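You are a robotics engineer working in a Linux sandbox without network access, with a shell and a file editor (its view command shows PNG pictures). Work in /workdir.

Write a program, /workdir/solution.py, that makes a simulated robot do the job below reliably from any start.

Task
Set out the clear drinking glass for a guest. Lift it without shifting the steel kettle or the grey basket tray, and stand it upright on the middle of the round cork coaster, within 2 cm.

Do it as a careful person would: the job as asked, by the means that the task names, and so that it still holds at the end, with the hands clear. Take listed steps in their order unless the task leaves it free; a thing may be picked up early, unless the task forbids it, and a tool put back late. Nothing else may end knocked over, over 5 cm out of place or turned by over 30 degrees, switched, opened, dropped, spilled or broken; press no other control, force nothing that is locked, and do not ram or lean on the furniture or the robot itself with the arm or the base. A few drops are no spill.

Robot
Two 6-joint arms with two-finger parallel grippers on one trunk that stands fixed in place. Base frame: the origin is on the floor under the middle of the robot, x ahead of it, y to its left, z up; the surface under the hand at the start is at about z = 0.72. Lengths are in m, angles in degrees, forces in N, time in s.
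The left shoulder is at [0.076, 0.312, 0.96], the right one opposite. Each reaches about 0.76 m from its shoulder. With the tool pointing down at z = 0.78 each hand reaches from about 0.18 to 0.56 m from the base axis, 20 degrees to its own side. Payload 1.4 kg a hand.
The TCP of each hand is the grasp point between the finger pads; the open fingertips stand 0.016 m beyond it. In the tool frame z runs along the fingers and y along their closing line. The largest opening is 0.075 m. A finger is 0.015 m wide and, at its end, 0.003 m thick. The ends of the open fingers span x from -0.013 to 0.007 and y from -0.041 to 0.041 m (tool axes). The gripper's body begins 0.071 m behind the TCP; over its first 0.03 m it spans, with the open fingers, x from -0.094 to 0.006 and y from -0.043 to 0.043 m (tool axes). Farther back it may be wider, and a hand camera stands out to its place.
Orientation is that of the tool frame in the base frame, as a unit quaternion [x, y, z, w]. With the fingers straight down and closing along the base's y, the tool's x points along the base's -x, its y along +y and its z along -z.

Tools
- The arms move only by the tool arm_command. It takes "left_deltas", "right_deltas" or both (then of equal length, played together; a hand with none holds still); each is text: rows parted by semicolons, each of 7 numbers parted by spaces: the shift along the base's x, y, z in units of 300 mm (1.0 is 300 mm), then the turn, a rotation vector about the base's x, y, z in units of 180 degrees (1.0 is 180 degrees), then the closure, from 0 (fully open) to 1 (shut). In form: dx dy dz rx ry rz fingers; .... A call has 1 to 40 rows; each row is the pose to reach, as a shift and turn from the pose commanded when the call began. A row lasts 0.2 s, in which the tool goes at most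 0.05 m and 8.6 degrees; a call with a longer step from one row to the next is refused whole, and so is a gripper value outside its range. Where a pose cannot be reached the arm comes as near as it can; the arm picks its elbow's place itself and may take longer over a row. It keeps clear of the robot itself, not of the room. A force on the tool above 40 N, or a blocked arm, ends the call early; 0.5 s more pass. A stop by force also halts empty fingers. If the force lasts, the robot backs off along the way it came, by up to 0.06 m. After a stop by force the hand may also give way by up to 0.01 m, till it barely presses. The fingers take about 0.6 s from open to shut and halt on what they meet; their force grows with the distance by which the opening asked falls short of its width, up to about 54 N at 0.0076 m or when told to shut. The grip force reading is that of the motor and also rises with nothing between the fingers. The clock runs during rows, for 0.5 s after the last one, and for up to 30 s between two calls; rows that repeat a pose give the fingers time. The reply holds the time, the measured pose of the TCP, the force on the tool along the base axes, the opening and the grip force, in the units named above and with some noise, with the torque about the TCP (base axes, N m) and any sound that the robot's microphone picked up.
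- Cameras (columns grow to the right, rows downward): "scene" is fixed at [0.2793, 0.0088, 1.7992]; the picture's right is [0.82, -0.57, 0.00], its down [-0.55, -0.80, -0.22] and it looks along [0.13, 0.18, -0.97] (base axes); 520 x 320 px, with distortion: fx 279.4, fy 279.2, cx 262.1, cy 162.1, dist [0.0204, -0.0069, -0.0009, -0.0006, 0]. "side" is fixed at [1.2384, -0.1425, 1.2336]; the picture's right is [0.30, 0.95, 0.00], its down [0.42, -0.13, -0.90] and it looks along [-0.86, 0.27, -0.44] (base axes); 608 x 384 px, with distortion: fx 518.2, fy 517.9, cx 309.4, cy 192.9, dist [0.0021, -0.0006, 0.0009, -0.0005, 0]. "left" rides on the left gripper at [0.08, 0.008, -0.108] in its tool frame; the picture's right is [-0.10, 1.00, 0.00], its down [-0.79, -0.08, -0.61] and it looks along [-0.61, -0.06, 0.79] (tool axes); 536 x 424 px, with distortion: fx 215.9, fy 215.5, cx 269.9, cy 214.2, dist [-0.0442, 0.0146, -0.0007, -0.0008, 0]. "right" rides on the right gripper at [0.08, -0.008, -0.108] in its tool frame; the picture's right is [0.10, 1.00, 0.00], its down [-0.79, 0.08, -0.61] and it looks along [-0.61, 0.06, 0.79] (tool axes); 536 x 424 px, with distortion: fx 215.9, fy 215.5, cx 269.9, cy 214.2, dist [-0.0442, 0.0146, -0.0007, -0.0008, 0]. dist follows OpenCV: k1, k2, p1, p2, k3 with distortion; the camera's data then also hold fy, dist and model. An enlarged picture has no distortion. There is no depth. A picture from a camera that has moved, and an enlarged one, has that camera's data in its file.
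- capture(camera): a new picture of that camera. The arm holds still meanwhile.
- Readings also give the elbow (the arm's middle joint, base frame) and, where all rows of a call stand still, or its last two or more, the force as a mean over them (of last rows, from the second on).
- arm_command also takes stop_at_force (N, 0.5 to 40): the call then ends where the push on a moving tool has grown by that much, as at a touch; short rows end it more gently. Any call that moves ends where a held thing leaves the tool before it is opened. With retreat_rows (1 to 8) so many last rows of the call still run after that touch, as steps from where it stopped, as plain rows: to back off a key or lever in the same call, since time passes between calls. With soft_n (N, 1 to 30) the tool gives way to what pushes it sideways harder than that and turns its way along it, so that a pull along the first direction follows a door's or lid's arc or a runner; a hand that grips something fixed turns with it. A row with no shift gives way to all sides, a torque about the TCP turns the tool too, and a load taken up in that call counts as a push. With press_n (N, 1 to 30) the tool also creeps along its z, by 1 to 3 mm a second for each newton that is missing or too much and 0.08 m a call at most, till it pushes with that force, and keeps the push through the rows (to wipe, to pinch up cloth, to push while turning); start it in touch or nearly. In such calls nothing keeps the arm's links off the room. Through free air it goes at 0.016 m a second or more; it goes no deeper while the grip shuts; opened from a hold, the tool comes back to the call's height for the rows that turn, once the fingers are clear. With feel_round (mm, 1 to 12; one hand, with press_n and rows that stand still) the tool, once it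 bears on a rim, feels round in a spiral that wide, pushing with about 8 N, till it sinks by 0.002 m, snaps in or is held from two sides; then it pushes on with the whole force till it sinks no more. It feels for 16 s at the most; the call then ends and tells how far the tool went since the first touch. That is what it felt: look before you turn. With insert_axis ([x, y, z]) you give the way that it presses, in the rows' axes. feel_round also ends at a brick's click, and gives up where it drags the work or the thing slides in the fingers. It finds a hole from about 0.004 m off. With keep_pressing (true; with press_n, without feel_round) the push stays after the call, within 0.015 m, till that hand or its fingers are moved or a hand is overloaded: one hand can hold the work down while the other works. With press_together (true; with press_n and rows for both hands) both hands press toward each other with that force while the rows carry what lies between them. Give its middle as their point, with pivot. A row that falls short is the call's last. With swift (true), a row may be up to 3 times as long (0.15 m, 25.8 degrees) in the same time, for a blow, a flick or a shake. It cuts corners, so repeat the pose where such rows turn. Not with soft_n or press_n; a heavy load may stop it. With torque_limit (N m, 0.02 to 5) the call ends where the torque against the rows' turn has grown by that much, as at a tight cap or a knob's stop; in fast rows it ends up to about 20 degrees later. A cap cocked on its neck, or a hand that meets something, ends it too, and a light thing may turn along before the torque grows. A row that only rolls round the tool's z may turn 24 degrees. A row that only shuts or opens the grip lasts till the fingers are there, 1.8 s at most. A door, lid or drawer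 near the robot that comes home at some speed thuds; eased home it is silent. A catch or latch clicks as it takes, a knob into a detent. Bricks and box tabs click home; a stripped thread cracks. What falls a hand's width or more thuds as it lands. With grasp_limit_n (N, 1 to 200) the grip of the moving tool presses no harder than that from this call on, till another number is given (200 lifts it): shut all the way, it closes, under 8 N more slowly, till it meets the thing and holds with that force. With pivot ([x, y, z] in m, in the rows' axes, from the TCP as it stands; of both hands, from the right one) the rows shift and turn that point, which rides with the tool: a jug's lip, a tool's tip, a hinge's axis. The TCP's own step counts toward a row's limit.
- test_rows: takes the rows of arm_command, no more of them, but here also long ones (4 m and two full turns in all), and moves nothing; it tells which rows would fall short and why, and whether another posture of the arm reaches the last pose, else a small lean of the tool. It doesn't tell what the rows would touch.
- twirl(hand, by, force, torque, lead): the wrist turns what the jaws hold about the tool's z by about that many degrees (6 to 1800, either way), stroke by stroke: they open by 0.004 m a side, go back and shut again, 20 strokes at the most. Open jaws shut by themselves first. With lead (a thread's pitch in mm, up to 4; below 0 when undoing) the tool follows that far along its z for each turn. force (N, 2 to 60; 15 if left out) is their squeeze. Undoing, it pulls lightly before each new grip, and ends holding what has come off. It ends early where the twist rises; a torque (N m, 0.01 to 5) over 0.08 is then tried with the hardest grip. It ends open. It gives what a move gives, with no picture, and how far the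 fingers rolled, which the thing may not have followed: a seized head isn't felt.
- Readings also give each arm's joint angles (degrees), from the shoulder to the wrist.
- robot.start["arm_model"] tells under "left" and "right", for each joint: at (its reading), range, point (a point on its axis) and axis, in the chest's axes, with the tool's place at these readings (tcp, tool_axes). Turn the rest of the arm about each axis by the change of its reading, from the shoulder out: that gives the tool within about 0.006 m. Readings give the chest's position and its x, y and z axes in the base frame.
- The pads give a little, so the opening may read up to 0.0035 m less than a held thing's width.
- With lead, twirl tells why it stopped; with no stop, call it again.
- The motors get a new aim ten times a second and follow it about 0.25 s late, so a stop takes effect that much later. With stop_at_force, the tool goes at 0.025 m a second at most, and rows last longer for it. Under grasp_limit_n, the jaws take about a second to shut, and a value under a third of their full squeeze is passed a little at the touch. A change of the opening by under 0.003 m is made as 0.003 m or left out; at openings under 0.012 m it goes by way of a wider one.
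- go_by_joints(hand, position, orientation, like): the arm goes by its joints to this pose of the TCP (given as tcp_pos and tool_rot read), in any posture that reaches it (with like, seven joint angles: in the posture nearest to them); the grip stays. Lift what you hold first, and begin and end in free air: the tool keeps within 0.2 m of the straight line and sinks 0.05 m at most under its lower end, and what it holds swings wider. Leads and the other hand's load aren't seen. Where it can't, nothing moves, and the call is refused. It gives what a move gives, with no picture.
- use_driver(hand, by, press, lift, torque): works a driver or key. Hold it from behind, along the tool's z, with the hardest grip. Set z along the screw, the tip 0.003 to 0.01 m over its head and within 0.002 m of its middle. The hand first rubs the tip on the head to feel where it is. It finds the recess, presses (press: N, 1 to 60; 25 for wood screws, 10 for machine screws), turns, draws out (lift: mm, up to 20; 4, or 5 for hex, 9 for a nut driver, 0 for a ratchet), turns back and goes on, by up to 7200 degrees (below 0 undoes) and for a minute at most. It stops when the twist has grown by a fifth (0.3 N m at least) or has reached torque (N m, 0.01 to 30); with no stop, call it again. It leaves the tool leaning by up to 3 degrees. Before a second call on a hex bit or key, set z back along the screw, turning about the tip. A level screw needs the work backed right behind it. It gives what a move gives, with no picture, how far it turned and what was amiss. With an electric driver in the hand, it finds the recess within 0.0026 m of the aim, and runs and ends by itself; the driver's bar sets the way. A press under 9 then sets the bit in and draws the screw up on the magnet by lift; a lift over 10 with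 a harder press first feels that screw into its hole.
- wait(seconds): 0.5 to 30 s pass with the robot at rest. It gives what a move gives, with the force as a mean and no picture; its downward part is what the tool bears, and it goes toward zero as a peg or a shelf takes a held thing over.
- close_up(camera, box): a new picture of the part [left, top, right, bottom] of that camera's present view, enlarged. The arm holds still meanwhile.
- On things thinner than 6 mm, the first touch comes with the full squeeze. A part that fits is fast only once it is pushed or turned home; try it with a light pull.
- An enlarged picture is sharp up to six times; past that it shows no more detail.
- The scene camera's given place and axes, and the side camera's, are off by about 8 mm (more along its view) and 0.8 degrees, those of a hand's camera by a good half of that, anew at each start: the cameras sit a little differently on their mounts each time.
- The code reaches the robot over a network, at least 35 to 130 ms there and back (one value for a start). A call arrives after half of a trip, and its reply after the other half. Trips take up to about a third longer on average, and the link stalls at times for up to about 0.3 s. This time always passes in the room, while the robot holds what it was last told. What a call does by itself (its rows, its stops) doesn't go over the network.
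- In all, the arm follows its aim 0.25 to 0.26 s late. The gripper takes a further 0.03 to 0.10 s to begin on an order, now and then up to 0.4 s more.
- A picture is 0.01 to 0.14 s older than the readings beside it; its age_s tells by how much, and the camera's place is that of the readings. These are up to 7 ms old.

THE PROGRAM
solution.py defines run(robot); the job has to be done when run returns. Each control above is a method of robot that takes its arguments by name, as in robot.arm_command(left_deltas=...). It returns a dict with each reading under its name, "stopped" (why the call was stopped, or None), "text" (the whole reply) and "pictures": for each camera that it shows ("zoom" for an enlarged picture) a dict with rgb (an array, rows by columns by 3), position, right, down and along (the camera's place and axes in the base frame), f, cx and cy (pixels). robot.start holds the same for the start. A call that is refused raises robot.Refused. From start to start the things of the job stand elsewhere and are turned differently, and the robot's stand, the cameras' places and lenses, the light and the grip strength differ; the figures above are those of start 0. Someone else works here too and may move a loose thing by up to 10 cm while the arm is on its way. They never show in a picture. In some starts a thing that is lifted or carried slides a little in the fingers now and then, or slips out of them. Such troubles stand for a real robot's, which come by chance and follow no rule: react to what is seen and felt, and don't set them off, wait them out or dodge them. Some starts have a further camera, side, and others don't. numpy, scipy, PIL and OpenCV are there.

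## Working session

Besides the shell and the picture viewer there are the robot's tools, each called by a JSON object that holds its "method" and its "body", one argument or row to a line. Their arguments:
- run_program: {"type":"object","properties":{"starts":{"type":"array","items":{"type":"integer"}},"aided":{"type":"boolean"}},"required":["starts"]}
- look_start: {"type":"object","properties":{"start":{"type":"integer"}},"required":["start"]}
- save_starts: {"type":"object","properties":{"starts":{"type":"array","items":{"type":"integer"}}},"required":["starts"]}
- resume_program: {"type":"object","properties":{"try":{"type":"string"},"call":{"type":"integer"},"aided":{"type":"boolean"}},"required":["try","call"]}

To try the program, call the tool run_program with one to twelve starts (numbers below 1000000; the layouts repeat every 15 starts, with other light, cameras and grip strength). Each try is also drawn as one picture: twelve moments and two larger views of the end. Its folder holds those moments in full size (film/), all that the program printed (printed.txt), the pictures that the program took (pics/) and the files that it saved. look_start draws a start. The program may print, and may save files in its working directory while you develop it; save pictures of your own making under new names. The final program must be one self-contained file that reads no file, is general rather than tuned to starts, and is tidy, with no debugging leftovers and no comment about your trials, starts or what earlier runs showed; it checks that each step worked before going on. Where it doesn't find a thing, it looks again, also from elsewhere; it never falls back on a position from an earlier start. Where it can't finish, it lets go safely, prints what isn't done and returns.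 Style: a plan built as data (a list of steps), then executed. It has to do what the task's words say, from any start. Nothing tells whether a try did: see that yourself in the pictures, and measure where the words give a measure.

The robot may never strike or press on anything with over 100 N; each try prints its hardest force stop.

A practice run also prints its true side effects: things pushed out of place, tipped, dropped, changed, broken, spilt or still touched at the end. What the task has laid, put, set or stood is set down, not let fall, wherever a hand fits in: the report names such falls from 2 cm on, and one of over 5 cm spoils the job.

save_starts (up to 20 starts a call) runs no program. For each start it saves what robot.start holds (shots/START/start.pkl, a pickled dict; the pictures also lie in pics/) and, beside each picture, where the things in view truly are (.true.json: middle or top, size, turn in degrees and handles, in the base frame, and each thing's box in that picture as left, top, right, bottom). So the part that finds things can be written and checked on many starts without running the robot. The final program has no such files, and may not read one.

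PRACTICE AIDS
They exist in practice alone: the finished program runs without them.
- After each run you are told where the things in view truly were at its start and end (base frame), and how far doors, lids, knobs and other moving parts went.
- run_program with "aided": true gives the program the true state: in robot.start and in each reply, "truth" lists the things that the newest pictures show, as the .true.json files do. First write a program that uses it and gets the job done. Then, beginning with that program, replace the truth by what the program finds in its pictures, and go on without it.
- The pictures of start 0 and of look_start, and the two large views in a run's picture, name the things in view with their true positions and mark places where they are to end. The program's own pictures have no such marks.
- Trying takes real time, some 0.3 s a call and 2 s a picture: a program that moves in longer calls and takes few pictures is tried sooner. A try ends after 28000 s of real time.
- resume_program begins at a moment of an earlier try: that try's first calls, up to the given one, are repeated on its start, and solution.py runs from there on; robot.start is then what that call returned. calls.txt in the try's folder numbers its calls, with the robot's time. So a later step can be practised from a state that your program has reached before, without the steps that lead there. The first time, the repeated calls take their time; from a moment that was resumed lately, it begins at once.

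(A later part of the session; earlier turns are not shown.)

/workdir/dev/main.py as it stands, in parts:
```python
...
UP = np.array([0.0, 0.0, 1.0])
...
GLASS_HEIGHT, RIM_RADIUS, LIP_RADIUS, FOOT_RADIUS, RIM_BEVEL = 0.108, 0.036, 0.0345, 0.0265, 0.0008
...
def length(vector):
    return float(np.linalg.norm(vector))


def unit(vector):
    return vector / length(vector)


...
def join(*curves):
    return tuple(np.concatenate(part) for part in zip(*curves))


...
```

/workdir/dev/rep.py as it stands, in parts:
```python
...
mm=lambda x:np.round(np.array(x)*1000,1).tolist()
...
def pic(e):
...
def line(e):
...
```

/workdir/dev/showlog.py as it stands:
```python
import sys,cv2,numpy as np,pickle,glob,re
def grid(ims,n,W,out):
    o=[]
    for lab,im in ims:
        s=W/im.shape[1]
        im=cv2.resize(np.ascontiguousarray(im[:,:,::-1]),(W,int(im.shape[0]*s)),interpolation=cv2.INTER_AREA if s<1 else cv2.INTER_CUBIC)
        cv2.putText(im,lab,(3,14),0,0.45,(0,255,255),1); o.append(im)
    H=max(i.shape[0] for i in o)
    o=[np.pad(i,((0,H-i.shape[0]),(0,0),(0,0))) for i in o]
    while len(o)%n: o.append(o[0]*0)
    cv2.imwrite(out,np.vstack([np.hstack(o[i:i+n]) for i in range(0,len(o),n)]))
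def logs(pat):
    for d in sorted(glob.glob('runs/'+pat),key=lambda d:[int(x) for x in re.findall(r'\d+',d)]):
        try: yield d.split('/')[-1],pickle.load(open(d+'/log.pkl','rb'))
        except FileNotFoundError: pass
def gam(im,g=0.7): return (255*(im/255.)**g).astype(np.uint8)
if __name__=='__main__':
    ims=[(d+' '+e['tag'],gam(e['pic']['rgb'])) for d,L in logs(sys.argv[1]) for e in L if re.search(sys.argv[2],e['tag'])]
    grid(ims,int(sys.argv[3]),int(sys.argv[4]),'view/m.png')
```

{"method": "run_program", "body": {
  "starts": [1,2,3,4,5,6,7,8],
  "aided": true
}}

```text
start 1: the program ran to its end; ended at 74 s after 57 calls; force stops 0; side effects: none; picture: runs/009_start1/film.png
truly, at the start (base frame, m): drinking glass middle [0.624, 0.086, 0.777], turned -35.0 degrees; coaster top [0.617, -0.234, 0.726], turned 101.0 degrees; steel kettle middle [0.779, 0.118, 0.814], turned -28.0 degrees; left zip lip middle [0.604, -0.019, 0.726], turned -41.0 degrees; coaster middle [0.617, -0.234, 0.723], turned 101.0 degrees; middle zip lip middle [0.649, -0.058, 0.726], turned -41.0 degrees; kettle lid middle [0.762, 0.127, 0.899], turned to -0.0 degrees (shut 0.0, open 82.0); clear zip bag middle [0.69, -0.01, 0.729]; paper napkin middle [0.688, -0.009, 0.724], its own corners [[0.619, -0.001, 0.724], [0.711, -0.075, 0.724], [0.757, -0.018, 0.724], [0.665, 0.056, 0.724]], 100% lying open; paper napkin middle [0.688, -0.014, 0.725], its own corners [[0.619, -0.008, 0.724], [0.713, -0.079, 0.725], [0.758, -0.02, 0.725], [0.664, 0.051, 0.725]], 100% lying open
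truly, at the end (base frame, m): drinking glass middle [0.51, -0.038, 0.774], turned -62.0 degrees; coaster top [0.617, -0.234, 0.726], turned 101.0 degrees; steel kettle middle [0.779, 0.118, 0.814], turned -28.0 degrees; left zip lip middle [0.604, -0.019, 0.726], turned -41.0 degrees; middle zip lip middle [0.649, -0.058, 0.726], turned -41.0 degrees; middle bag zip middle [0.649, -0.058, 0.724], turned -41.0 degrees; coaster middle [0.617, -0.234, 0.723], turned 101.0 degrees; right bag zip middle [0.694, -0.096, 0.724], turned -41.0 degrees; clear zip bag middle [0.69, -0.01, 0.729]; paper napkin middle [0.688, -0.014, 0.725], its own corners [[0.619, -0.008, 0.724], [0.713, -0.079, 0.725], [0.758, -0.02, 0.725], [0.664, 0.051, 0.725]], 100% lying open; paper napkin middle [0.688, -0.009, 0.724], its own corners [[0.619, -0.001, 0.724], [0.711, -0.075, 0.724], [0.757, -0.018, 0.724], [0.665, 0.056, 0.724]], 100% lying open; paper napkin middle [0.698, -0.01, 0.724], its own corners [[0.63, 0.005, 0.724], [0.714, -0.078, 0.724], [0.766, -0.026, 0.724], [0.683, 0.058, 0.724]], 100% lying open; grey basket tray middle [0.719, 0.067, 0.754], turned -41.0 degrees; kettle lid middle [0.762, 0.127, 0.899], turned to -0.0 degrees (shut 0.0, open 82.0); kettle switch middle [0.847, 0.082, 0.905], turned to 0.0 degrees (shut 0.0, open 14.0)
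truly, parts that move: kettle lid turns from 0 (shut) to 82 (open) degrees: -0 at the start, -0 to -0 on the way, -0 at the end; kettle switch turns from 0 (shut) to 14 (open) degrees: 0 at the start, 0 to 0 on the way, 0 at the end
Not done: the hand camera does not see the glass where it was

start 2: the program ran to its end; ended at 74 s after 57 calls; force stops 0; side effects: none; picture: runs/009_start2/film.png
truly, at the start (base frame, m): drinking glass middle [0.589, 0.121, 0.777], turned -35.0 degrees; coaster top [0.486, -0.192, 0.726], turned 16.0 degrees; steel kettle middle [0.743, 0.154, 0.814], turned -28.0 degrees; coaster middle [0.486, -0.192, 0.723], turned 16.0 degrees; left zip lip middle [0.569, 0.017, 0.726], turned -41.0 degrees; middle zip lip middle [0.613, -0.022, 0.726], turned -41.0 degrees; right zip lip middle [0.658, -0.061, 0.726], turned -41.0 degrees; clear zip bag middle [0.655, 0.025, 0.729]; paper napkin middle [0.653, 0.022, 0.725], its own corners [[0.584, 0.028, 0.724], [0.678, -0.043, 0.725], [0.722, 0.016, 0.725], [0.628, 0.087, 0.725]], 100% lying open
truly, at the end (base frame, m): drinking glass middle [0.552, -0.106, 0.774], turned -57.0 degrees; coaster top [0.486, -0.192, 0.726], turned 16.0 degrees; steel kettle middle [0.743, 0.154, 0.814], turned -28.0 degrees; coaster middle [0.486, -0.192, 0.723], turned 16.0 degrees; left zip lip middle [0.569, 0.017, 0.726], turned -41.0 degrees; left bag zip middle [0.569, 0.017, 0.724], turned -41.0 degrees; middle zip lip middle [0.613, -0.022, 0.726], turned -41.0 degrees; middle bag zip middle [0.613, -0.022, 0.724], turned -41.0 degrees; right zip lip middle [0.658, -0.061, 0.726], turned -41.0 degrees; clear zip bag middle [0.655, 0.025, 0.729]; paper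 napkin middle [0.653, 0.022, 0.725], its own corners [[0.584, 0.028, 0.724], [0.678, -0.043, 0.725], [0.722, 0.016, 0.725], [0.628, 0.087, 0.725]], 100% lying open; paper napkin middle [0.653, 0.026, 0.724], its own corners [[0.584, 0.034, 0.724], [0.675, -0.04, 0.724], [0.722, 0.018, 0.724], [0.63, 0.092, 0.724]], 100% lying open; paper napkin middle [0.663, 0.025, 0.724], its own corners [[0.595, 0.041, 0.724], [0.678, -0.043, 0.724], [0.731, 0.01, 0.724], [0.647, 0.093, 0.724]], 100% lying open; grey basket tray middle [0.684, 0.103, 0.754], turned -41.0 degrees; kettle lid middle [0.726, 0.163, 0.899], turned to -0.0 degrees (shut 0.0, open 82.0); kettle switch middle [0.812, 0.117, 0.905], turned to 0.0 degrees (shut 0.0, open 14.0)
truly, parts that move: kettle lid turns from 0 (shut) to 82 (open) degrees: -0 at the start, -0 to -0 on the way, -0 at the end; kettle switch turns from 0 (shut) to 14 (open) degrees: 0 at the start, 0 to 0 on the way, 0 at the end
Not done: the hand camera does not see the glass where it was

start 3: the program ran to its end; ended at 64 s after 52 calls; force stops 0; side effects: none; picture: runs/009_start3/film.png
truly, at the start (base frame, m): drinking glass middle [0.589, 0.121, 0.777], turned -35.0 degrees; coaster top [0.432, -0.056, 0.726], turned 126.0 degrees; steel kettle middle [0.743, 0.154, 0.814], turned -28.0 degrees; coaster middle [0.432, -0.056, 0.723], turned 126.0 degrees; left zip lip middle [0.569, 0.017, 0.726], turned -41.0 degrees; middle zip lip middle [0.613, -0.022, 0.726], turned -41.0 degrees; clear zip bag middle [0.655, 0.025, 0.729]; paper napkin middle [0.653, 0.022, 0.725], its own corners [[0.584, 0.028, 0.724], [0.678, -0.043, 0.725], [0.722, 0.016, 0.725], [0.628, 0.087, 0.725]],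 100% lying open; paper napkin middle [0.653, 0.026, 0.724], its own corners [[0.584, 0.034, 0.724], [0.675, -0.04, 0.724], [0.722, 0.018, 0.724], [0.63, 0.092, 0.724]], 100% lying open; paper napkin middle [0.663, 0.025, 0.724], its own corners [[0.595, 0.041, 0.724], [0.678, -0.043, 0.724], [0.731, 0.01, 0.724], [0.647, 0.093, 0.724]], 100% lying open
truly, at the end (base frame, m): drinking glass middle [0.439, -0.064, 0.78], turned -61.0 degrees; coaster top [0.433, -0.057, 0.726], turned 126.0 degrees; steel kettle middle [0.743, 0.154, 0.814], turned -28.0 degrees
truly, parts that move: kettle lid turns from 0 (shut) to 82 (open) degrees: -0 at the start, -0 to -0 on the way, -0 at the end; kettle switch turns from 0 (shut) to 14 (open) degrees: 0 at the start, 0 to 0 on the way, 0 at the end

start 4: the program ran to its end; ended at 68 s after 54 calls; force stops 0; side effects: none; picture: runs/009_start4/film.png
truly, at the start (base frame, m): drinking glass middle [0.589, 0.121, 0.777], turned -35.0 degrees; coaster top [0.433, -0.109, 0.726], turned -74.0 degrees; steel kettle middle [0.743, 0.154, 0.814], turned -28.0 degrees; coaster middle [0.433, -0.109, 0.723], turned -74.0 degrees; left zip lip middle [0.569, 0.017, 0.726], turned -41.0 degrees; middle zip lip middle [0.613, -0.022, 0.726], turned -41.0 degrees; clear zip bag middle [0.655, 0.025, 0.729]; paper napkin middle [0.653, 0.022, 0.725], its own corners [[0.584, 0.028, 0.724], [0.678, -0.043, 0.725], [0.722, 0.016, 0.725], [0.628, 0.087, 0.725]], 100% lying open; kettle lid middle [0.726, 0.163, 0.899], turned to -0.0 degrees (shut 0.0, open 82.0); paper napkin middle [0.663, 0.025, 0.724], its own corners [[0.595, 0.041, 0.724], [0.678, -0.043, 0.724], [0.731, 0.01, 0.724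], [0.647, 0.093, 0.724]], 100% lying open; grey basket tray middle [0.684, 0.103, 0.754], turned -41.0 degrees
truly, at the end (base frame, m): drinking glass middle [0.434, -0.109, 0.78], turned -63.0 degrees; coaster top [0.433, -0.109, 0.726], turned -74.0 degrees; steel kettle middle [0.743, 0.154, 0.814], turned -28.0 degrees
truly, parts that move: kettle lid turns from 0 (shut) to 82 (open) degrees: -0 at the start, -0 to -0 on the way, -0 at the end; kettle switch turns from 0 (shut) to 14 (open) degrees: 0 at the start, 0 to 0 on the way, 0 at the end

start 5: the program ran to its end; ended at 71 s after 57 calls; force stops 0; side effects: none; picture: runs/009_start5/film.png
truly, at the start (base frame, m): drinking glass middle [0.589, 0.121, 0.777], turned -35.0 degrees; coaster top [0.548, -0.275, 0.726], turned -131.0 degrees; steel kettle middle [0.743, 0.154, 0.814], turned -28.0 degrees; coaster middle [0.548, -0.275, 0.723], turned -131.0 degrees; middle zip lip middle [0.613, -0.022, 0.726], turned -41.0 degrees; left zip lip middle [0.569, 0.017, 0.726], turned -41.0 degrees; right zip lip middle [0.658, -0.061, 0.726], turned -41.0 degrees; clear zip bag middle [0.655, 0.025, 0.729]; paper napkin middle [0.653, 0.022, 0.725], its own corners [[0.584, 0.028, 0.724], [0.678, -0.043, 0.725], [0.722, 0.016, 0.725], [0.628, 0.087, 0.725]], 100% lying open; paper napkin middle [0.663, 0.025, 0.724], its own corners [[0.595, 0.041, 0.724], [0.678, -0.043, 0.724], [0.731, 0.01, 0.724], [0.647, 0.093, 0.724]], 100% lying open
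truly, at the end (base frame, m): drinking glass middle [0.464, -0.01, 0.774], turned -56.0 degrees; coaster top [0.548, -0.275, 0.726], turned -131.0 degrees; steel kettle middle [0.743, 0.154, 0.814], turned -28.0 degrees; left zip lip middle [0.569, 0.017, 0.726], turned -41.0 degrees; left bag zip middle [0.569, 0.017, 0.724], turned -41.0 degrees; middle zip lip middle [0.613, -0.022, 0.726], turned -41.0 degrees; coaster middle [0.548, -0.275, 0.723], turned -131.0 degrees; middle bag zip middle [0.613, -0.022, 0.724], turned -41.0 degrees; right zip lip middle [0.658, -0.061, 0.726], turned -41.0 degrees; clear zip bag middle [0.655, 0.025, 0.729]; paper napkin middle [0.653, 0.022, 0.725], its own corners [[0.584, 0.028, 0.724], [0.678, -0.043, 0.725], [0.722, 0.016, 0.725], [0.628, 0.087, 0.725]], 100% lying open; paper napkin middle [0.653, 0.026, 0.724], its own corners [[0.584, 0.034, 0.724], [0.675, -0.04, 0.724], [0.722, 0.018, 0.724], [0.63, 0.092, 0.724]], 100% lying open; paper napkin middle [0.663, 0.025, 0.724], its own corners [[0.595, 0.041, 0.724], [0.678, -0.043, 0.724], [0.731, 0.01, 0.724], [0.647, 0.093, 0.724]], 100% lying open; grey basket tray middle [0.684, 0.103, 0.754], turned -41.0 degrees; kettle lid middle [0.726, 0.163, 0.899], turned to -0.0 degrees (shut 0.0, open 82.0); kettle switch middle [0.812, 0.117, 0.905], turned to 0.0 degrees (shut 0.0, open 14.0)
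truly, parts that move: kettle lid turns from 0 (shut) to 82 (open) degrees: -0 at the start, -0 to -0 on the way, -0 at the end; kettle switch turns from 0 (shut) to 14 (open) degrees: 0 at the start, 0 to 0 on the way, 0 at the end
Not done: the hand camera does not see the glass where it was

start 6: the program ran to its end; ended at 55 s after 50 calls; force stops 0; side effects: none; picture: runs/009_start6/film.png
truly, at the start (base frame, m): drinking glass middle [0.552, -0.331, 0.777], turned -80.0 degrees; coaster top [0.282, -0.387, 0.726], turned -1.0 degrees; steel kettle middle [0.684, -0.417, 0.814], turned -73.0 degrees; coaster middle [0.282, -0.387, 0.723], turned -1.0 degrees; clear zip bag middle [0.531, -0.445, 0.729]; paper napkin middle [0.527, -0.447, 0.725], its own corners [[0.482, -0.393, 0.724], [0.499, -0.51, 0.725], [0.572, -0.5, 0.725], [0.555, -0.383, 0.725]], 100% lying open; paper napkin middle [0.53, -0.443, 0.724], its own corners [[0.487, -0.389, 0.724], [0.499, -0.506, 0.724], [0.573, -0.498, 0.724], [0.56, -0.381, 0.724]], 100% lying open; paper napkin middle [0.536, -0.451, 0.724], its own corners [[0.499, -0.392, 0.724], [0.499, -0.51, 0.724], [0.573, -0.51, 0.724], [0.573, -0.392, 0.724]], 100% lying open; kettle lid middle [0.679, -0.399, 0.899], turned to -0.0 degrees (shut 0.0, open 82.0); grey basket tray middle [0.606, -0.411, 0.754], turned -86.0 degrees; kettle switch middle [0.707, -0.491, 0.905], turned to 0.0 degrees (shut 0.0, open 14.0)
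truly, at the end (base frame, m): drinking glass middle [0.281, -0.388, 0.78], turned -97.0 degrees; coaster top [0.282, -0.387, 0.726], turned -1.0 degrees; steel kettle middle [0.684, -0.417, 0.814], turned -73.0 degrees; coaster middle [0.282, -0.387, 0.723], turned -1.0 degrees; left zip lip middle [0.464, -0.39, 0.726], turned -86.0 degrees; middle zip lip middle [0.468, -0.45, 0.726], turned -86.0 degrees; middle bag zip middle [0.468, -0.45, 0.724], turned -86.0 degrees; clear zip bag middle [0.531, -0.445, 0.729]; paper napkin middle [0.527, -0.447, 0.725], its own corners [[0.482, -0.393, 0.724], [0.499, -0.51, 0.725], [0.572, -0.5, 0.725], [0.555, -0.383, 0.725]], 100% lying open; paper napkin middle [0.53, -0.443, 0.724], its own corners [[0.487, -0.389, 0.724], [0.499, -0.506, 0.724], [0.573, -0.498, 0.724], [0.56, -0.381, 0.724]], 100% lying open; paper napkin middle [0.536, -0.451, 0.724], its own corners [[0.499, -0.392, 0.724], [0.499, -0.51, 0.724], [0.573, -0.51, 0.724], [0.573, -0.392, 0.724]], 100% lying open; grey basket tray middle [0.606, -0.411, 0.754], turned -86.0 degrees; kettle lid middle [0.679, -0.399, 0.899], turned to -0.0 degrees (shut 0.0, open 82.0)
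truly, parts that move: kettle lid turns from 0 (shut) to 82 (open) degrees: -0 at the start, -0 to -0 on the way, -0 at the end; kettle switch turns from 0 (shut) to 14 (open) degrees: 0 at the start, 0 to 0 on the way, 0 at the end

start 7: the program ran to its end; ended at 77 s after 63 calls; force stops 0; side effects: none; picture: runs/009_start7/film.png
truly, at the start (base frame, m): drinking glass middle [0.624, 0.086, 0.777], turned -35.0 degrees; coaster top [0.581, -0.25, 0.726], turned 166.0 degrees; steel kettle middle [0.779, 0.118, 0.814], turned -28.0 degrees; coaster middle [0.581, -0.25, 0.723], turned 166.0 degrees; left zip lip middle [0.604, -0.019, 0.726], turned -41.0 degrees; middle zip lip middle [0.649, -0.058, 0.726], turned -41.0 degrees; right zip lip middle [0.694, -0.096, 0.726], turned -41.0 degrees; clear zip bag middle [0.69, -0.01, 0.729]; paper napkin middle [0.688, -0.014, 0.725], its own corners [[0.619, -0.008, 0.724], [0.713, -0.079, 0.725], [0.758, -0.02, 0.725], [0.664, 0.051, 0.725]], 100% lying open; paper napkin middle [0.688, -0.009, 0.724], its own corners [[0.619, -0.001, 0.724], [0.711, -0.075, 0.724], [0.757, -0.018, 0.724], [0.665, 0.056, 0.724]], 100% lying open; paper napkin middle [0.698, -0.01, 0.724], its own corners [[0.63, 0.005, 0.724], [0.714, -0.078, 0.724], [0.766, -0.026, 0.724], [0.683, 0.058, 0.724]], 100% lying open
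truly, at the end (base frame, m): drinking glass middle [0.444, -0.178, 0.774], turned -57.0 degrees; coaster top [0.581, -0.25, 0.726], turned 166.0 degrees; steel kettle middle [0.779, 0.118, 0.814], turned -28.0 degrees; coaster middle [0.581, -0.25, 0.723], turned 166.0 degrees; left zip lip middle [0.604, -0.019, 0.726], turned -41.0 degrees; middle zip lip middle [0.649, -0.058, 0.726], turned -41.0 degrees; right zip lip middle [0.694, -0.096, 0.726], turned -41.0 degrees; clear zip bag middle [0.69, -0.01, 0.729]; paper napkin middle [0.688, -0.014, 0.725], its own corners [[0.619, -0.008, 0.724], [0.713, -0.079, 0.725], [0.758, -0.02, 0.725], [0.663, 0.051, 0.725]], 100% lying open; paper napkin middle [0.688, -0.009, 0.724], its own corners [[0.619, -0.001, 0.724], [0.711, -0.075, 0.724], [0.757, -0.018, 0.724], [0.665, 0.056, 0.724]], 100% lying open; paper napkin middle [0.698, -0.01, 0.724], its own corners [[0.63, 0.005, 0.724], [0.714, -0.078, 0.724], [0.766, -0.026, 0.724], [0.682, 0.058, 0.724]], 100% lying open; grey basket tray middle [0.719, 0.067, 0.754], turned -41.0 degrees; kettle lid middle [0.762, 0.127, 0.899], turned to -0.0 degrees (shut 0.0, open 82.0); kettle switch middle [0.847, 0.082, 0.905], turned to 0.0 degrees (shut 0.0, open 14.0)
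truly, parts that move: kettle lid turns from 0 (shut) to 82 (open) degrees: -0 at the start, -0 to -0 on the way, -0 at the end; kettle switch turns from 0 (shut) to 14 (open) degrees: 0 at the start, 0 to 0 on the way, 0 at the end
Not done: the hand camera does not see the glass where it was

start 8: the program ran to its end; ended at 60 s after 50 calls; force stops 0; side effects: none; picture: runs/009_start8/film.png
truly, at the start (base frame, m): drinking glass middle [0.553, 0.086, 0.777], turned -35.0 degrees; coaster top [0.342, -0.23, 0.726], turned -150.0 degrees; steel kettle middle [0.708, 0.118, 0.814], turned -28.0 degrees; coaster middle [0.342, -0.23, 0.723], turned -150.0 degrees; left zip lip middle [0.533, -0.019, 0.726], turned -41.0 degrees; middle zip lip middle [0.578, -0.058, 0.726], turned -41.0 degrees; right zip lip middle [0.623, -0.096, 0.726], turned -41.0 degrees; clear zip bag middle [0.619, -0.01, 0.729]; paper napkin middle [0.618, -0.014, 0.725], its own corners [[0.548, -0.008, 0.724], [0.643, -0.079, 0.725], [0.687, -0.02, 0.725], [0.593, 0.051, 0.725]], 100% lying open
truly, at the end (base frame, m): drinking glass middle [0.344, -0.234, 0.78], turned -67.0 degrees; coaster top [0.342, -0.23, 0.726], turned -150.0 degrees; steel kettle middle [0.708, 0.118, 0.814], turned -28.0 degrees; coaster middle [0.342, -0.23, 0.723], turned -150.0 degrees
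truly, parts that move: kettle lid turns from 0 (shut) to 82 (open) degrees: -0 at the start, -0 to -0 on the way, -0 at the end; kettle switch turns from 0 (shut) to 14 (open) degrees: 0 at the start, 0 to 0 on the way, 0 at the end
```

```bash
cd /workdir; cat > dev/last.py <<'E'
import sys; sys.path.insert(0,'dev')
from rep import *
ims=[]
for d,L in logs(sys.argv[1]):
    for e in [e for e in L if e['kind'].startswith('fit_')][-int(sys.argv[2]):]:
        print(d,line(e)); ims.append((f"{d.split('_')[1][5:]} {e['where'][:22]} {e['out'][-1]:.2f}",pic(e)))
grid(ims,int(sys.argv[2]),min(536,1600//int(sys.argv[2])),'view/m.png')
E
python3 dev/last.py '009_start[1257]' 4
```

```text
009_start1    fit_camera 0.61 [-1.6, -2.0, 6.7]
009_start1    fit_glass 0.60 rim[521.9, -86.2, 831.0] rel[112.7, 7.2, -98.0] lean[-1.2, -0.9] slack[0.0, 0.0, 0.0]
009_start1    fit_camera 0.62 [-1.8, -2.0, 7.1]
009_start1    fit_glass 0.18 rim[520.7, -100.9, 834.8] rel[33.5, -11.1, -35.9] lean[-0.3, -0.2] slack[0.8, 1.2, -0.4]
009_start2    fit_camera 0.64 [-3.7, -2.9, 7.7]
009_start2    fit_glass 0.65 rim[482.6, -63.8, 827.8] rel[112.4, 16.9, -101.0] lean[0.4, -1.6] slack[0.0, 0.0, 0.0]
009_start2    fit_camera 0.62 [-3.8, -2.9, 8.0]
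009_start2    fit_glass 0.20 rim[478.4, -71.7, 835.7] rel[32.2, 0.2, -34.6] lean[-0.5, -0.7] slack[1.4, -0.4, -0.8]
009_start5    fit_camera 0.63 [-7.0, -1.0, 3.2]
009_start5    fit_glass 0.52 rim[482.1, -99.2, 819.9] rel[99.0, 6.4, -111.6] lean[2.9, -4.4] slack[0.0, 0.0, 0.0]
009_start5    fit_camera 0.61 [-7.0, -1.1, 3.3]
009_start5    fit_glass 0.19 rim[478.5, -95.6, 838.0] rel[34.5, 9.2, -26.7] lean[-0.2, -1.3] slack[3.8, -2.9, -2.2]
009_start7    fit_camera 0.63 [-3.8, -1.5, 5.3]
009_start7    fit_glass 0.55 rim[505.2, -118.4, 829.3] rel[109.0, -4.9, -100.3] lean[-0.4, 0.3] slack[0.0, 0.0, 0.0]
009_start7    fit_camera 0.64 [-3.9, -1.5, 5.4]
009_start7    fit_glass 0.19 rim[511.7, -125.0, 836.3] rel[46.3, -10.9, -33.2] lean[-0.2, 0.4] slack[-0.2, 0.4, 0.1]
```

View /workdir/view/m.png

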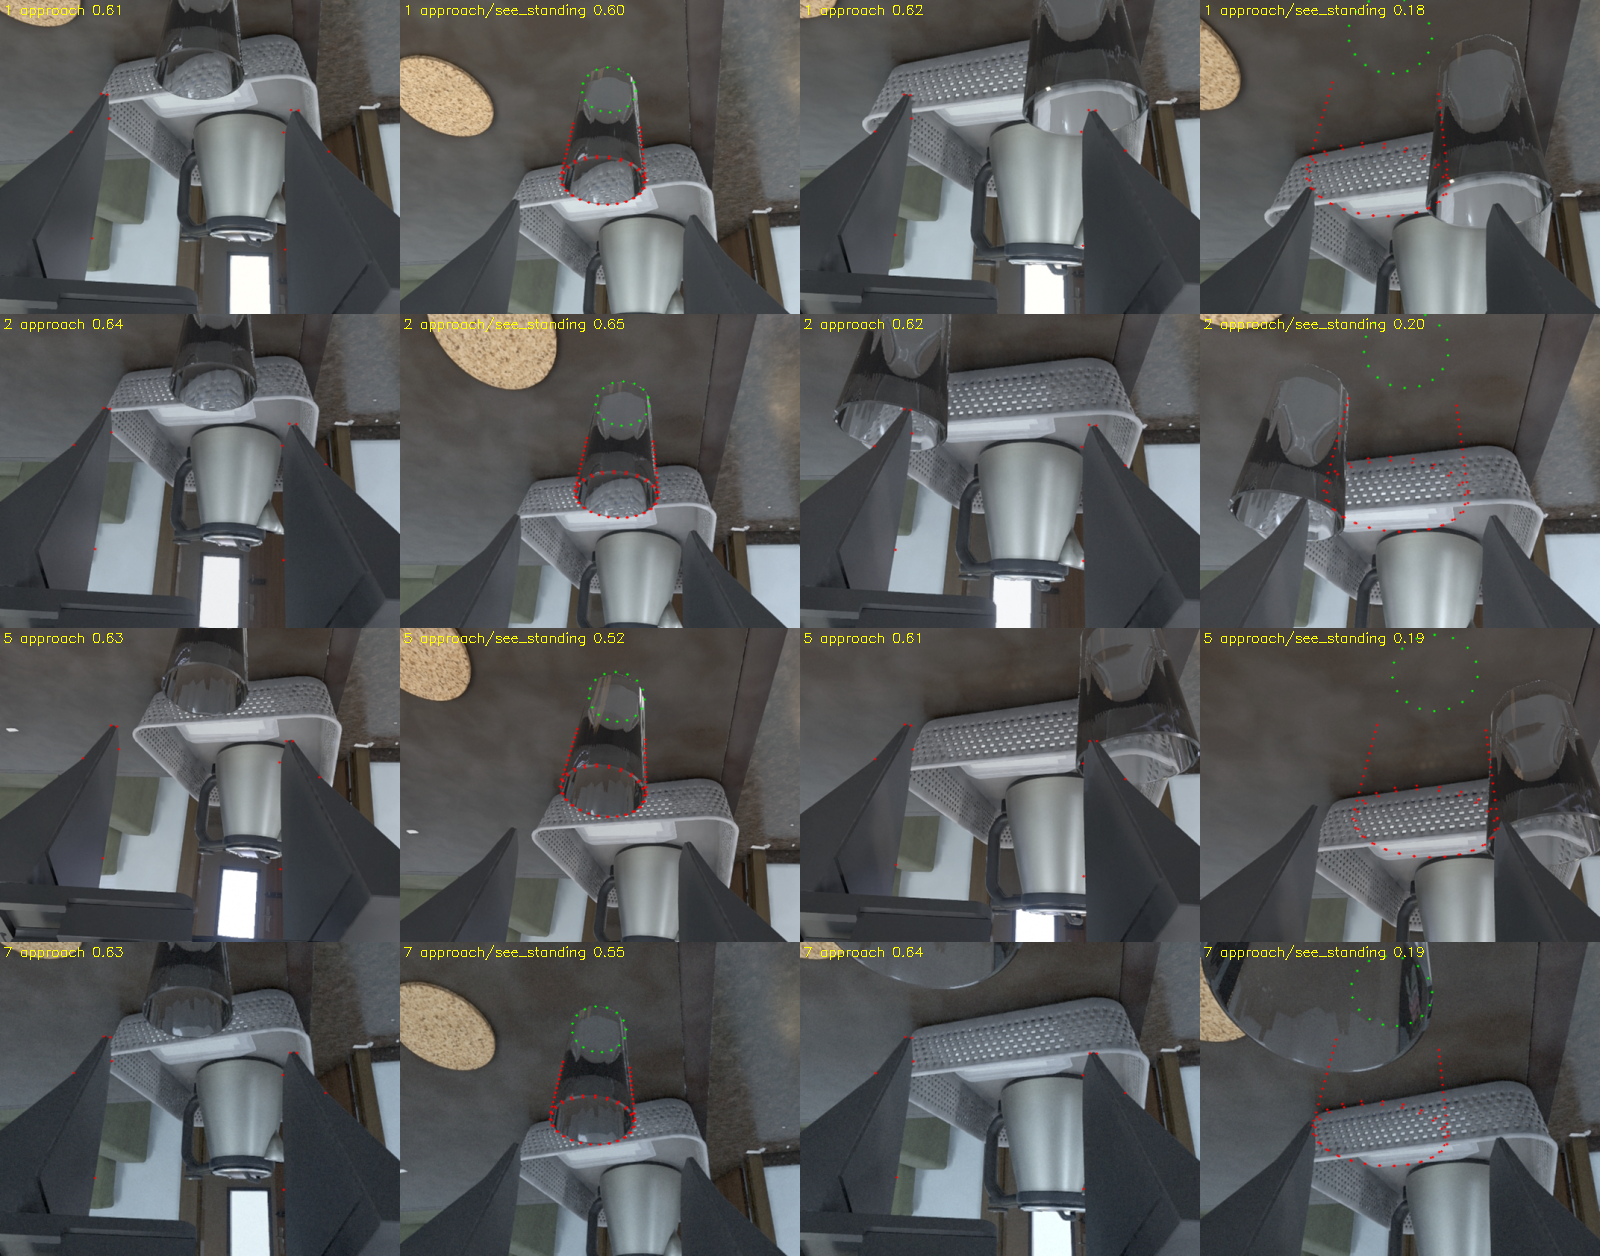

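```bash
cd /workdir; cat > dev/held.py <<'E'
import sys; sys.path.insert(0,'dev')
from rep import *
for d,L in logs(sys.argv[1]):
    print(d)
    for e in L:
        if e['kind']=='fit_glass' and ('see_held' in e['where'] or 'let_go' in e['where']):
            v=e['args'][0]; h=min(e['arms'],key=lambda h:length(e['arms'][h]['p']-v['position'])); a=e['arms'][h]
            R=Rotation.from_quat(a['read'])*Rotation.from_rotvec(a['slack']); rim,ax=e['out'][0]
            t=R.inv().apply(rim-a['p']); x=R.inv().apply(ax)
            print(f"  {e['where'][:6]:6} {e['out'][1]:.2f} {mm(t)} p{np.degrees(np.arctan2(-x[0],-x[2])):.1f} r{np.degrees(x[1]):.1f} w{a['w']} footz {1000*(rim-ax*GLASS_HEIGHT)[2]:.0f}")
        if e['kind']=='arm_command' and e['out']['stopped']: print('  ',e['out']['stopped'][:110])
E
python3 dev/held.py '009_start[13457]'
```

```text
009_start1
  grip/s 0.57 [-20.9, -1.4, -23.8] p41.3 r-0.9 w0.0674 footz 733
  lift/s 0.62 [-20.9, -1.5, -23.0] p41.8 r-1.2 w0.0674 footz 741
  lift/s 0.56 [-20.9, -1.3, -23.9] p41.1 r-1.0 w0.0674 footz 830
  line_u 0.58 [-22.1, -0.6, -26.0] p40.7 r-1.3 w0.0664 footz 787
  line_u 0.60 [-22.1, -0.6, -26.0] p40.5 r-1.2 w0.0664 footz 756
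  line_u 0.60 [-22.0, -0.6, -26.1] p40.6 r-1.2 w0.0664 footz 743
   stopped in row 6 (left hand): the force on the tool changed by as much as was asked; the commanded pose now li
  set_do 0.60 [-22.1, -0.7, -26.0] p40.5 r-1.3 w0.0664 footz 733
  let_go 0.61 [-23.6, 1.1, -23.7] p40.8 r-0.7 w0.075 footz 733
  let_go 0.61 [-6.3, 1.1, 43.9] p40.5 r-0.7 w0.075 footz 733
009_start3
  grip/s 0.52 [-18.8, -0.7, -26.0] p35.4 r-0.8 w0.0674 footz 731
  lift/s 0.52 [-18.9, -0.8, -26.0] p35.0 r-0.7 w0.0674 footz 746
  lift/s 0.51 [-19.4, -0.8, -25.5] p35.1 r-0.8 w0.0674 footz 829
  line_u 0.52 [-18.5, -0.3, -26.3] p35.2 r-0.8 w0.0674 footz 800
  line_u 0.51 [-18.3, -0.3, -26.5] p35.0 r-0.8 w0.0674 footz 759
  line_u 0.50 [-18.2, -0.3, -26.6] p35.1 r-0.7 w0.0674 footz 745
   stopped in row 10 (left hand): the force on the tool changed by as much as was asked; the commanded pose now l
  set_do 0.50 [-18.5, -0.3, -26.5] p36.5 r-0.8 w0.0674 footz 737
  let_go 0.52 [-20.2, -0.1, -24.7] p36.8 r-0.3 w0.075 footz 736
  let_go 0.53 [-6.6, 1.1, 44.6] p36.4 r-0.4 w0.075 footz 737
009_start4
  grip/s 0.56 [-10.5, -0.3, -27.6] p29.8 r-0.0 w0.067 footz 718
  lift/s 0.58 [-10.4, -0.2, -27.8] p29.7 r-0.0 w0.067 footz 731
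  lift/s 0.55 [-10.6, -0.2, -27.6] p29.6 r0.0 w0.067 footz 820
  line_u 0.60 [-10.6, -0.3, -27.5] p29.8 r0.2 w0.067 footz 773
  line_u 0.62 [-10.7, -0.4, -27.4] p29.8 r0.1 w0.067 footz 751
  line_u 0.60 [-10.7, -0.3, -27.4] p29.9 r0.2 w0.067 footz 732
   stopped in row 8 (left hand): the force on the tool changed by as much as was asked; the commanded pose now li
  set_do 0.59 [-10.9, -0.3, -27.4] p30.6 r0.1 w0.067 footz 723
  let_go 0.57 [-9.9, 0.9, -28.3] p30.1 r0.8 w0.075 footz 723
  let_go 0.50 [-7.1, -1.5, 45.7] p30.4 r1.1 w0.075 footz 721
009_start5
  grip/s 0.51 [-18.2, -0.9, -25.5] p35.7 r-0.9 w0.0675 footz 728
  lift/s 0.50 [-18.7, -1.0, -22.2] p39.3 r-1.1 w0.0675 footz 740
  lift/s 0.51 [-19.4, -1.0, -21.4] p39.6 r-1.3 w0.0675 footz 823
  line_u 0.54 [-19.0, -1.0, -21.8] p40.0 r-1.5 w0.0675 footz 779
  line_u 0.56 [-19.0, -1.3, -21.5] p39.7 r-1.9 w0.0675 footz 751
  line_u 0.57 [-18.4, -0.7, -22.2] p39.6 r-1.6 w0.0675 footz 736
   stopped in row 6 (left hand): the force on the tool changed by as much as was asked; the commanded pose now li
  set_do 0.57 [-18.5, -0.8, -22.2] p39.5 r-1.6 w0.0675 footz 727
  let_go 0.60 [-22.8, -0.9, -20.0] p39.3 r-0.7 w0.0751 footz 728
  let_go 0.54 [-6.0, 0.6, 52.8] p40.3 r-1.0 w0.0751 footz 726
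009_start7
  grip/s 0.60 [-20.3, -0.9, -26.7] p38.9 r-0.6 w0.0673 footz 728
  lift/s 0.59 [-20.3, -0.9, -26.7] p38.6 r-0.6 w0.0673 footz 737
  lift/s 0.60 [-20.1, -0.9, -27.1] p38.1 r-0.6 w0.0673 footz 833
  line_u 0.57 [-20.2, -0.5, -26.8] p38.6 r-0.2 w0.0673 footz 780
  line_u 0.56 [-20.2, -0.5, -26.8] p38.6 r-0.2 w0.0673 footz 747
  line_u 0.55 [-20.4, -0.5, -26.7] p38.5 r-0.1 w0.0673 footz 737
   stopped in row 8 (left hand): the force on the tool changed by as much as was asked; the commanded pose now li
  set_do 0.56 [-20.3, -0.3, -26.4] p38.6 r0.3 w0.0673 footz 728
  let_go 0.55 [-19.6, 1.3, -26.2] p39.2 r0.2 w0.0751 footz 727
  let_go 0.60 [-0.4, -1.1, 41.5] p40.5 r0.2 w0.0751 footz 725
```

```bash
cd /workdir; cat > dev/strad.py <<'E'
import sys; sys.path.insert(0,'dev')
from rep import *
def rel(e):
    v=e['args'][0]; h=min(e['arms'],key=lambda h:length(e['arms'][h]['p']-v['position'])); a=e['arms'][h]
    R=Rotation.from_quat(a['read'])*Rotation.from_rotvec(a['slack']); rim,ax=e['out'][0]
    y=R.apply([0,1,0]); u=unit(np.cross(y,UP)); B=np.array([u,np.cross(UP,u),UP])
    return B@(rim-a['p'])*1000
if __name__=='__main__':
  for d,L in logs(sys.argv[1]):
    print(d,' '.join('(%.0f %.1f %.0f|%.2f)'%(*rel(e),e['out'][1]) for e in L if e['kind']=='fit_glass' and re.search(sys.argv[2],e['where'])))
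    last=None
    for e in L:
        T=[t for t in e['out'].get('truth',[]) if t['name']=='drinking glass'] if 'n' in e else []
        if T and re.search(sys.argv[2],e['where']):
            k=(T[0]['centre'],T[0]['tilt'])
            if k!=last and len(sys.argv)>3: print('    ',e['n'],k)
            last=k
E
python3 dev/strad.py '009*' 'straddle' t;  python3 dev/strad.py '009*' 'let_go' 
```

```text
009_start1 (37 1.0 -23|0.55) (28 1.4 8|0.53) (33 1.3 19|0.57) (19 1.7 27|0.53) (0 2.2 32|0.57)
     14 ([0.624, 0.086, 0.777], 0)
009_start2 (34 -0.6 -25|0.56) (28 -1.2 10|0.49) (24 -1.6 31|0.48) (12 -1.7 22|0.52) (-1 -2.6 33|0.53)
     14 ([0.589, 0.121, 0.777], 0)
009_start3 (31 0.3 -27|0.52) (28 0.0 10|0.50) (24 -0.1 32|0.49) (11 0.3 23|0.48) (0 0.3 32|0.51)
     14 ([0.589, 0.121, 0.777], 0)
009_start4 (36 -1.5 -24|0.63) (28 -1.8 9|0.47) (25 -3.1 30|0.47) (13 -2.5 24|0.48) (17 -0.3 29|0.47) (-4 1.5 29|0.48)
     14 ([0.589, 0.121, 0.777], 0)
009_start5 (34 1.1 -24|0.55) (28 1.1 10|0.50) (25 0.8 32|0.50) (13 0.7 24|0.45) (-0 0.5 31|0.48)
     14 ([0.589, 0.121, 0.777], 0)
009_start6 (29 0.8 -29|0.49) (32 0.3 18|0.47) (20 0.9 28|0.46) (-1 2.2 32|0.45)
     14 ([0.552, -0.331, 0.777], 0)
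009_start7 (35 5.1 -23|0.53) (30 2.6 -26|0.55) (31 -1.7 -25|0.55) (34 -2.1 10|0.53) (33 -2.0 17|0.53) (33 -2.0 17|0.53) (20 -0.3 27|0.58) (-2 2.1 33|0.54)
     14 ([0.624, 0.086, 0.777], 0)
009_start8 (34 0.9 -24|0.56) (28 0.7 10|0.51) (23 0.7 30|0.52) (-5 0.7 30|0.50)
     14 ([0.553, 0.086, 0.777], 0)
009_start1 (2 1.7 33|0.61) (33 0.8 -29|0.61)
009_start2 (-1 -0.5 33|0.53) (32 0.4 -32|0.53)
009_start3 (1 0.3 32|0.52) (32 1.0 -32|0.53)
009_start4 (-6 0.9 29|0.57) (29 -1.1 -36|0.50)
009_start5 (5 -0.0 30|0.60) (38 0.2 -37|0.54)
009_start6 (-3 1.1 22|0.53) (27 -2.2 -43|0.55)
009_start7 (-2 1.3 33|0.55) (27 -1.0 -32|0.60)
009_start8 (-7 0.7 30|0.56) (24 1.1 -33|0.51)
```

```bash
cd /workdir; python3 dev/held.py '009_start6'; python3 dev/rep.py '009_start[36]' 'line_up|set_down|let_go' | grep -v fit_glass| cut -c1-330
```

```text
009_start6
  grip/s 0.45 [-15.5, 0.4, -28.7] p30.1 r-0.6 w0.066 footz 719
  lift/s 0.46 [-16.2, 0.8, -28.1] p29.9 r-0.4 w0.066 footz 738
  lift/s 0.48 [-15.6, 0.4, -28.8] p29.9 r-0.6 w0.066 footz 819
  line_u 0.52 [-15.9, 0.4, -28.4] p30.1 r-0.7 w0.066 footz 774
  line_u 0.56 [-16.1, 0.7, -28.3] p29.9 r-0.7 w0.066 footz 746
  line_u 0.54 [-15.4, 0.3, -28.9] p30.1 r-0.6 w0.066 footz 733
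  set_do 0.54 [-15.4, 0.3, -28.9] p30.1 r-0.7 w0.066 footz 731
  let_go 0.53 [-8.5, 0.9, -20.9] p30.7 r-0.5 w0.075 footz 722
  let_go 0.55 [-1.3, -1.8, 50.8] p31.7 r-0.6 w0.075 footz 722
31 line_up/bring/carry_to l d[-2.6, -3.5, -49.7] r[0.4, -0.2, -0.0] -> [436.6, -54.8, 876.1] F[1.3, 0.9, 0.0] w0.0674 g51.2 
   fit_coaster 0.38 [432.1, -67.1, 734.9]
34 line_up/bring/carry_to l d[-4.8, -12.3, -38.8] r[1.0, 0.9, -1.0] -> [432.3, -65.3, 834.8] F[-1.9, 1.9, -0.3] w0.0674 g51.3 
   fit_coaster 0.47 [431.6, -67.9, 734.4]
37 line_up/bring/carry_to l d[-1.2, -2.9, -12.6] r[0.1, 0.3, -0.2] -> [430.1, -69.0, 821.3] F[-2.0, 1.9, 0.1] w0.0674 g51.1 
   fit_coaster 0.58 [431.4, -68.2, 734.2]
40 set_down/bring/carry_to l d[1.0, 0.5, -3.1] r[-0.2, -0.1, -0.1] -> [430.6, -69.7, 818.9] F[-1.8, 1.1, 0.9] w0.0674 g50.9 
41 set_down l d[0.0, 0.0, -30.0] r[0.0, 0.0, 0.0] -> [437.0, -75.7, 812.8] F[0.3, -0.2, -0.5] w0.0674 g50.8 stopped in row 10 (left hand): the force on the tool changed by as much as was asked; the commanded pose now lies on the row's line, as far along as the tool got
43 let_go l d[0.0, 0.0, 0.0] r[0.0, 0.0, 0.0] -> [436.8, -76.0, 812.7] F[-2.1, 1.2, 0.4] w0.075 g0.1 
45 let_go l d[0.0, 0.0, 0.0] r[0.0, 0.0, 0.0] -> [436.8, -76.0, 812.7] F[-1.2, 1.8, 0.2] w0.075 g0.0 
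46 let_go l d[-24.9, 24.6, 70.0] r[0.0, 0.0, 0.0] -> [413.5, -51.5, 877.2] F[2.1, -2.1, -1.0] w0.075 g0.2 
   fit_coaster 0.47 [433.4, -67.6, 734.7]
49 let_go l d[-42.7, 42.1, 60.0] r[0.0, 0.0, 0.0] -> [369.2, -10.3, 940.1] F[3.3, -3.1, -0.3] w0.075 g0.1 
50 let_go l d[-132.5, 487.0, 79.9] r[0.5, 18.3, 88.9] -> [236.2, 476.8, 1020.0] F[-0.6, -1.3, -2.8] w0.075 g0.1 
   fit_rim 0.56 [468.8, -60.3, 834.0]
29 line_up/bring/carry_to r d[-4.9, -1.5, -60.9] r[0.8, 1.8, -0.1] -> [288.1, -383.8, 848.9] F[0.7, 0.2, 0.4] w0.066 g59.8 
   fit_coaster 0.33 [283.5, -386.5, 721.5]
32 line_up/bring/carry_to r d[-4.6, -3.4, -27.3] r[-0.2, -0.5, -1.1] -> [281.6, -386.5, 821.0] F[-1.0, 0.8, -0.3] w0.066 g60.5 
   fit_coaster 0.41 [284.3, -386.7, 720.5]
35 line_up/bring/carry_to r d[2.1, -0.7, -13.7] r[-0.0, 0.2, 0.0] -> [284.2, -387.6, 807.5] F[0.5, -0.4, 0.6] w0.066 g59.8 
   fit_coaster 0.45 [284.4, -386.7, 720.3]
38 set_down/bring/carry_to r d[1.0, 0.4, -4.6] r[0.0, -0.2, 0.0] -> [284.5, -387.4, 806.2] F[0.6, -1.1, -0.1] w0.066 g59.9 
39 set_down r d[0.0, 0.0, -30.0] r[0.0, 0.0, 0.0] -> [284.5, -387.4, 806.2] F[-0.1, 0.5, -0.2] w0.066 g59.9 
41 let_go r d[0.0, 0.0, 0.0] r[0.0, 0.0, 0.0] -> [286.8, -388.3, 807.1] F[-1.4, -0.4, 1.2] w0.075 g0.0 
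43 let_go r d[0.4, 1.0, 0.0] r[0.0, 0.0, 0.0] -> [287.9, -387.7, 807.1] F[-1.8, -0.8, -0.1] w0.075 g0.0 
44 let_go r d[-32.7, 12.5, 70.0] r[0.0, 0.0, 0.0] -> [258.1, -376.3, 872.2] F[-0.3, 0.6, -2.5] w0.075 g0.0 
   fit_coaster 0.41 [284.5, -388.7, 722.0]
47 let_go r d[-56.0, 21.6, 60.0] r[0.0, 0.0, 0.0] -> [258.1, -376.4, 872.3] F[0.0, 0.8, -3.7] w0.075 g0.0 
48 let_go r d[-21.3, -100.4, 147.7] r[6.9, 9.7, -23.9] -> [257.0, -376.1, 872.8] F[-0.8, 0.4, -2.4] w0.075 g0.0 
   fit_rim 0.22 [210.1, -342.7, 834.0]
```

```bash
cd /workdir; python3 - <<'E'
import pickle
L=pickle.load(open('runs/009_start6/log.pkl','rb'))
for e in L:
    if e.get('n') in (38,39,47,48):
        o=e['out']; print(e['n'],o['t'],{k:v for k,v in o.items() if k not in('truth','text') and not k.startswith(('left_','chest'))}); print([l for l in o['text'].split('\n') if not l.startswith(('left_','right_','chest','t:'))]);print()
print([ (e['n'],e['out'].get('t')) for e in L if e['kind']=='arm_command'])
E
```

```text
38 45.4 {'stopped': None, 't': 45.4, 'right_tcp_pos': [0.2845, -0.3874, 0.8062], 'right_tool_rot': [0.179, 0.954, -0.037, 0.239], 'right_force': [0.6, -1.1, -0.1], 'right_mean force': [0.33, -0.52, 0.37], 'right_ft_torque': [0.02, 0.09, -0.01], 'right_width': 0.066, 'right_grip_force': 59.9, 'right_joint angles': [-22.0, -5.6, 0.0, 156.1, 1.5, 88.8, -0.4], 'right_elbow': [0.0551, -0.2979, 1.223], "right joints allow a turn about the tool's z of": [130.0, 0.0]}
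["right joints allow a turn about the tool's z of: [130.0, 0.0]"]

39 46.6 {'stopped': None, 't': 46.6, 'right_tcp_pos': [0.2845, -0.3874, 0.8062], 'right_tool_rot': [0.179, 0.954, -0.037, 0.239], 'right_force': [-0.1, 0.5, -0.2], 'right_ft_torque': [0.01, 0.06, 0.0], 'right_width': 0.066, 'right_grip_force': 59.9, 'right_joint angles': [-22.0, -5.6, 0.0, 156.1, 1.5, 88.8, -0.4], 'right_elbow': [0.0551, -0.2979, 1.223], 'right hand out of reach, approached as far as the arm can': "row 3 (row 3: the arm would meet the robot's body; short by 0.006 m and 0.0 degrees)", "right joints allow a turn about the tool's z of": [130.0, 0.0]}
["right hand out of reach, approached as far as the arm can: row 3 (row 3: the arm would meet the robot's body; short by 0.006 m and 0.0 degrees)", "right joints allow a turn about the tool's z of: [130.0, 0.0]"]

47 54.4 {'stopped': None, 't': 54.4, 'right_tcp_pos': [0.2581, -0.3764, 0.8723], 'right_tool_rot': [0.179, 0.952, -0.039, 0.247], 'right_force': [0.0, 0.8, -3.7], 'right_ft_torque': [-0.02, -0.04, 0.01], 'right_width': 0.075, 'right_grip_force': 0.0, 'right_joint angles': [-21.9, -27.2, 0.0, 152.1, 26.2, 88.9, -0.3], 'right_elbow': [-0.033, -0.262, 1.195], 'right hand out of reach, approached as far as the arm can': "row 1 (row 1: the arm would meet the robot's body; short by 0.022 m and 0.0 degrees)", "right joints allow a turn about the tool's z of": [130.0, -130.0]}
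["right hand out of reach, approached as far as the arm can: row 1 (row 1: the arm would meet the robot's body; short by 0.022 m and 0.0 degrees)", "right joints allow a turn about the tool's z of: [130.0, -130.0]"]

48 55.2 {'stopped': None, 't': 55.2, 'right_tcp_pos': [0.257, -0.3761, 0.8728], 'right_tool_rot': [0.179, 0.952, -0.039, 0.246], 'right_force': [-0.8, 0.4, -2.4], 'right_ft_torque': [-0.02, -0.04, -0.05], 'right_width': 0.075, 'right_grip_force': 0.0, 'right_joint angles': [-21.9, -27.5, 0.0, 152.1, 26.6, 88.9, -0.3], 'right_elbow': [-0.0341, -0.2619, 1.194], 'right hand out of reach, approached as far as the arm can': "row 1 (row 1: the arm would meet the robot's body; short by 0.012 m and 2.0 degrees)", "right joints allow a turn about the tool's z of": [130.0, -130.0]}
["right hand out of reach, approached as far as the arm can: row 1 (row 1: the arm would meet the robot's body; short by 0.012 m and 2.0 degrees)", "right joints allow a turn about the tool's z of: [130.0, -130.0]"]

[(1, 4.2), (2, 6.8), (5, 11.4), (6, 13.2), (8, 15.2), (11, 18.2), (14, 20.8), (16, 23.0), (18, 24.8), (20, 26.6), (22, 28.6), (24, 30.7), (26, 33.4), (28, 37.6), (29, 39.4), (32, 41.4), (35, 43.4), (38, 45.4), (39, 46.6), (41, 48.4), (43, 50.4), (44, 52.8), (47, 54.4), (48, 55.2)]
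```

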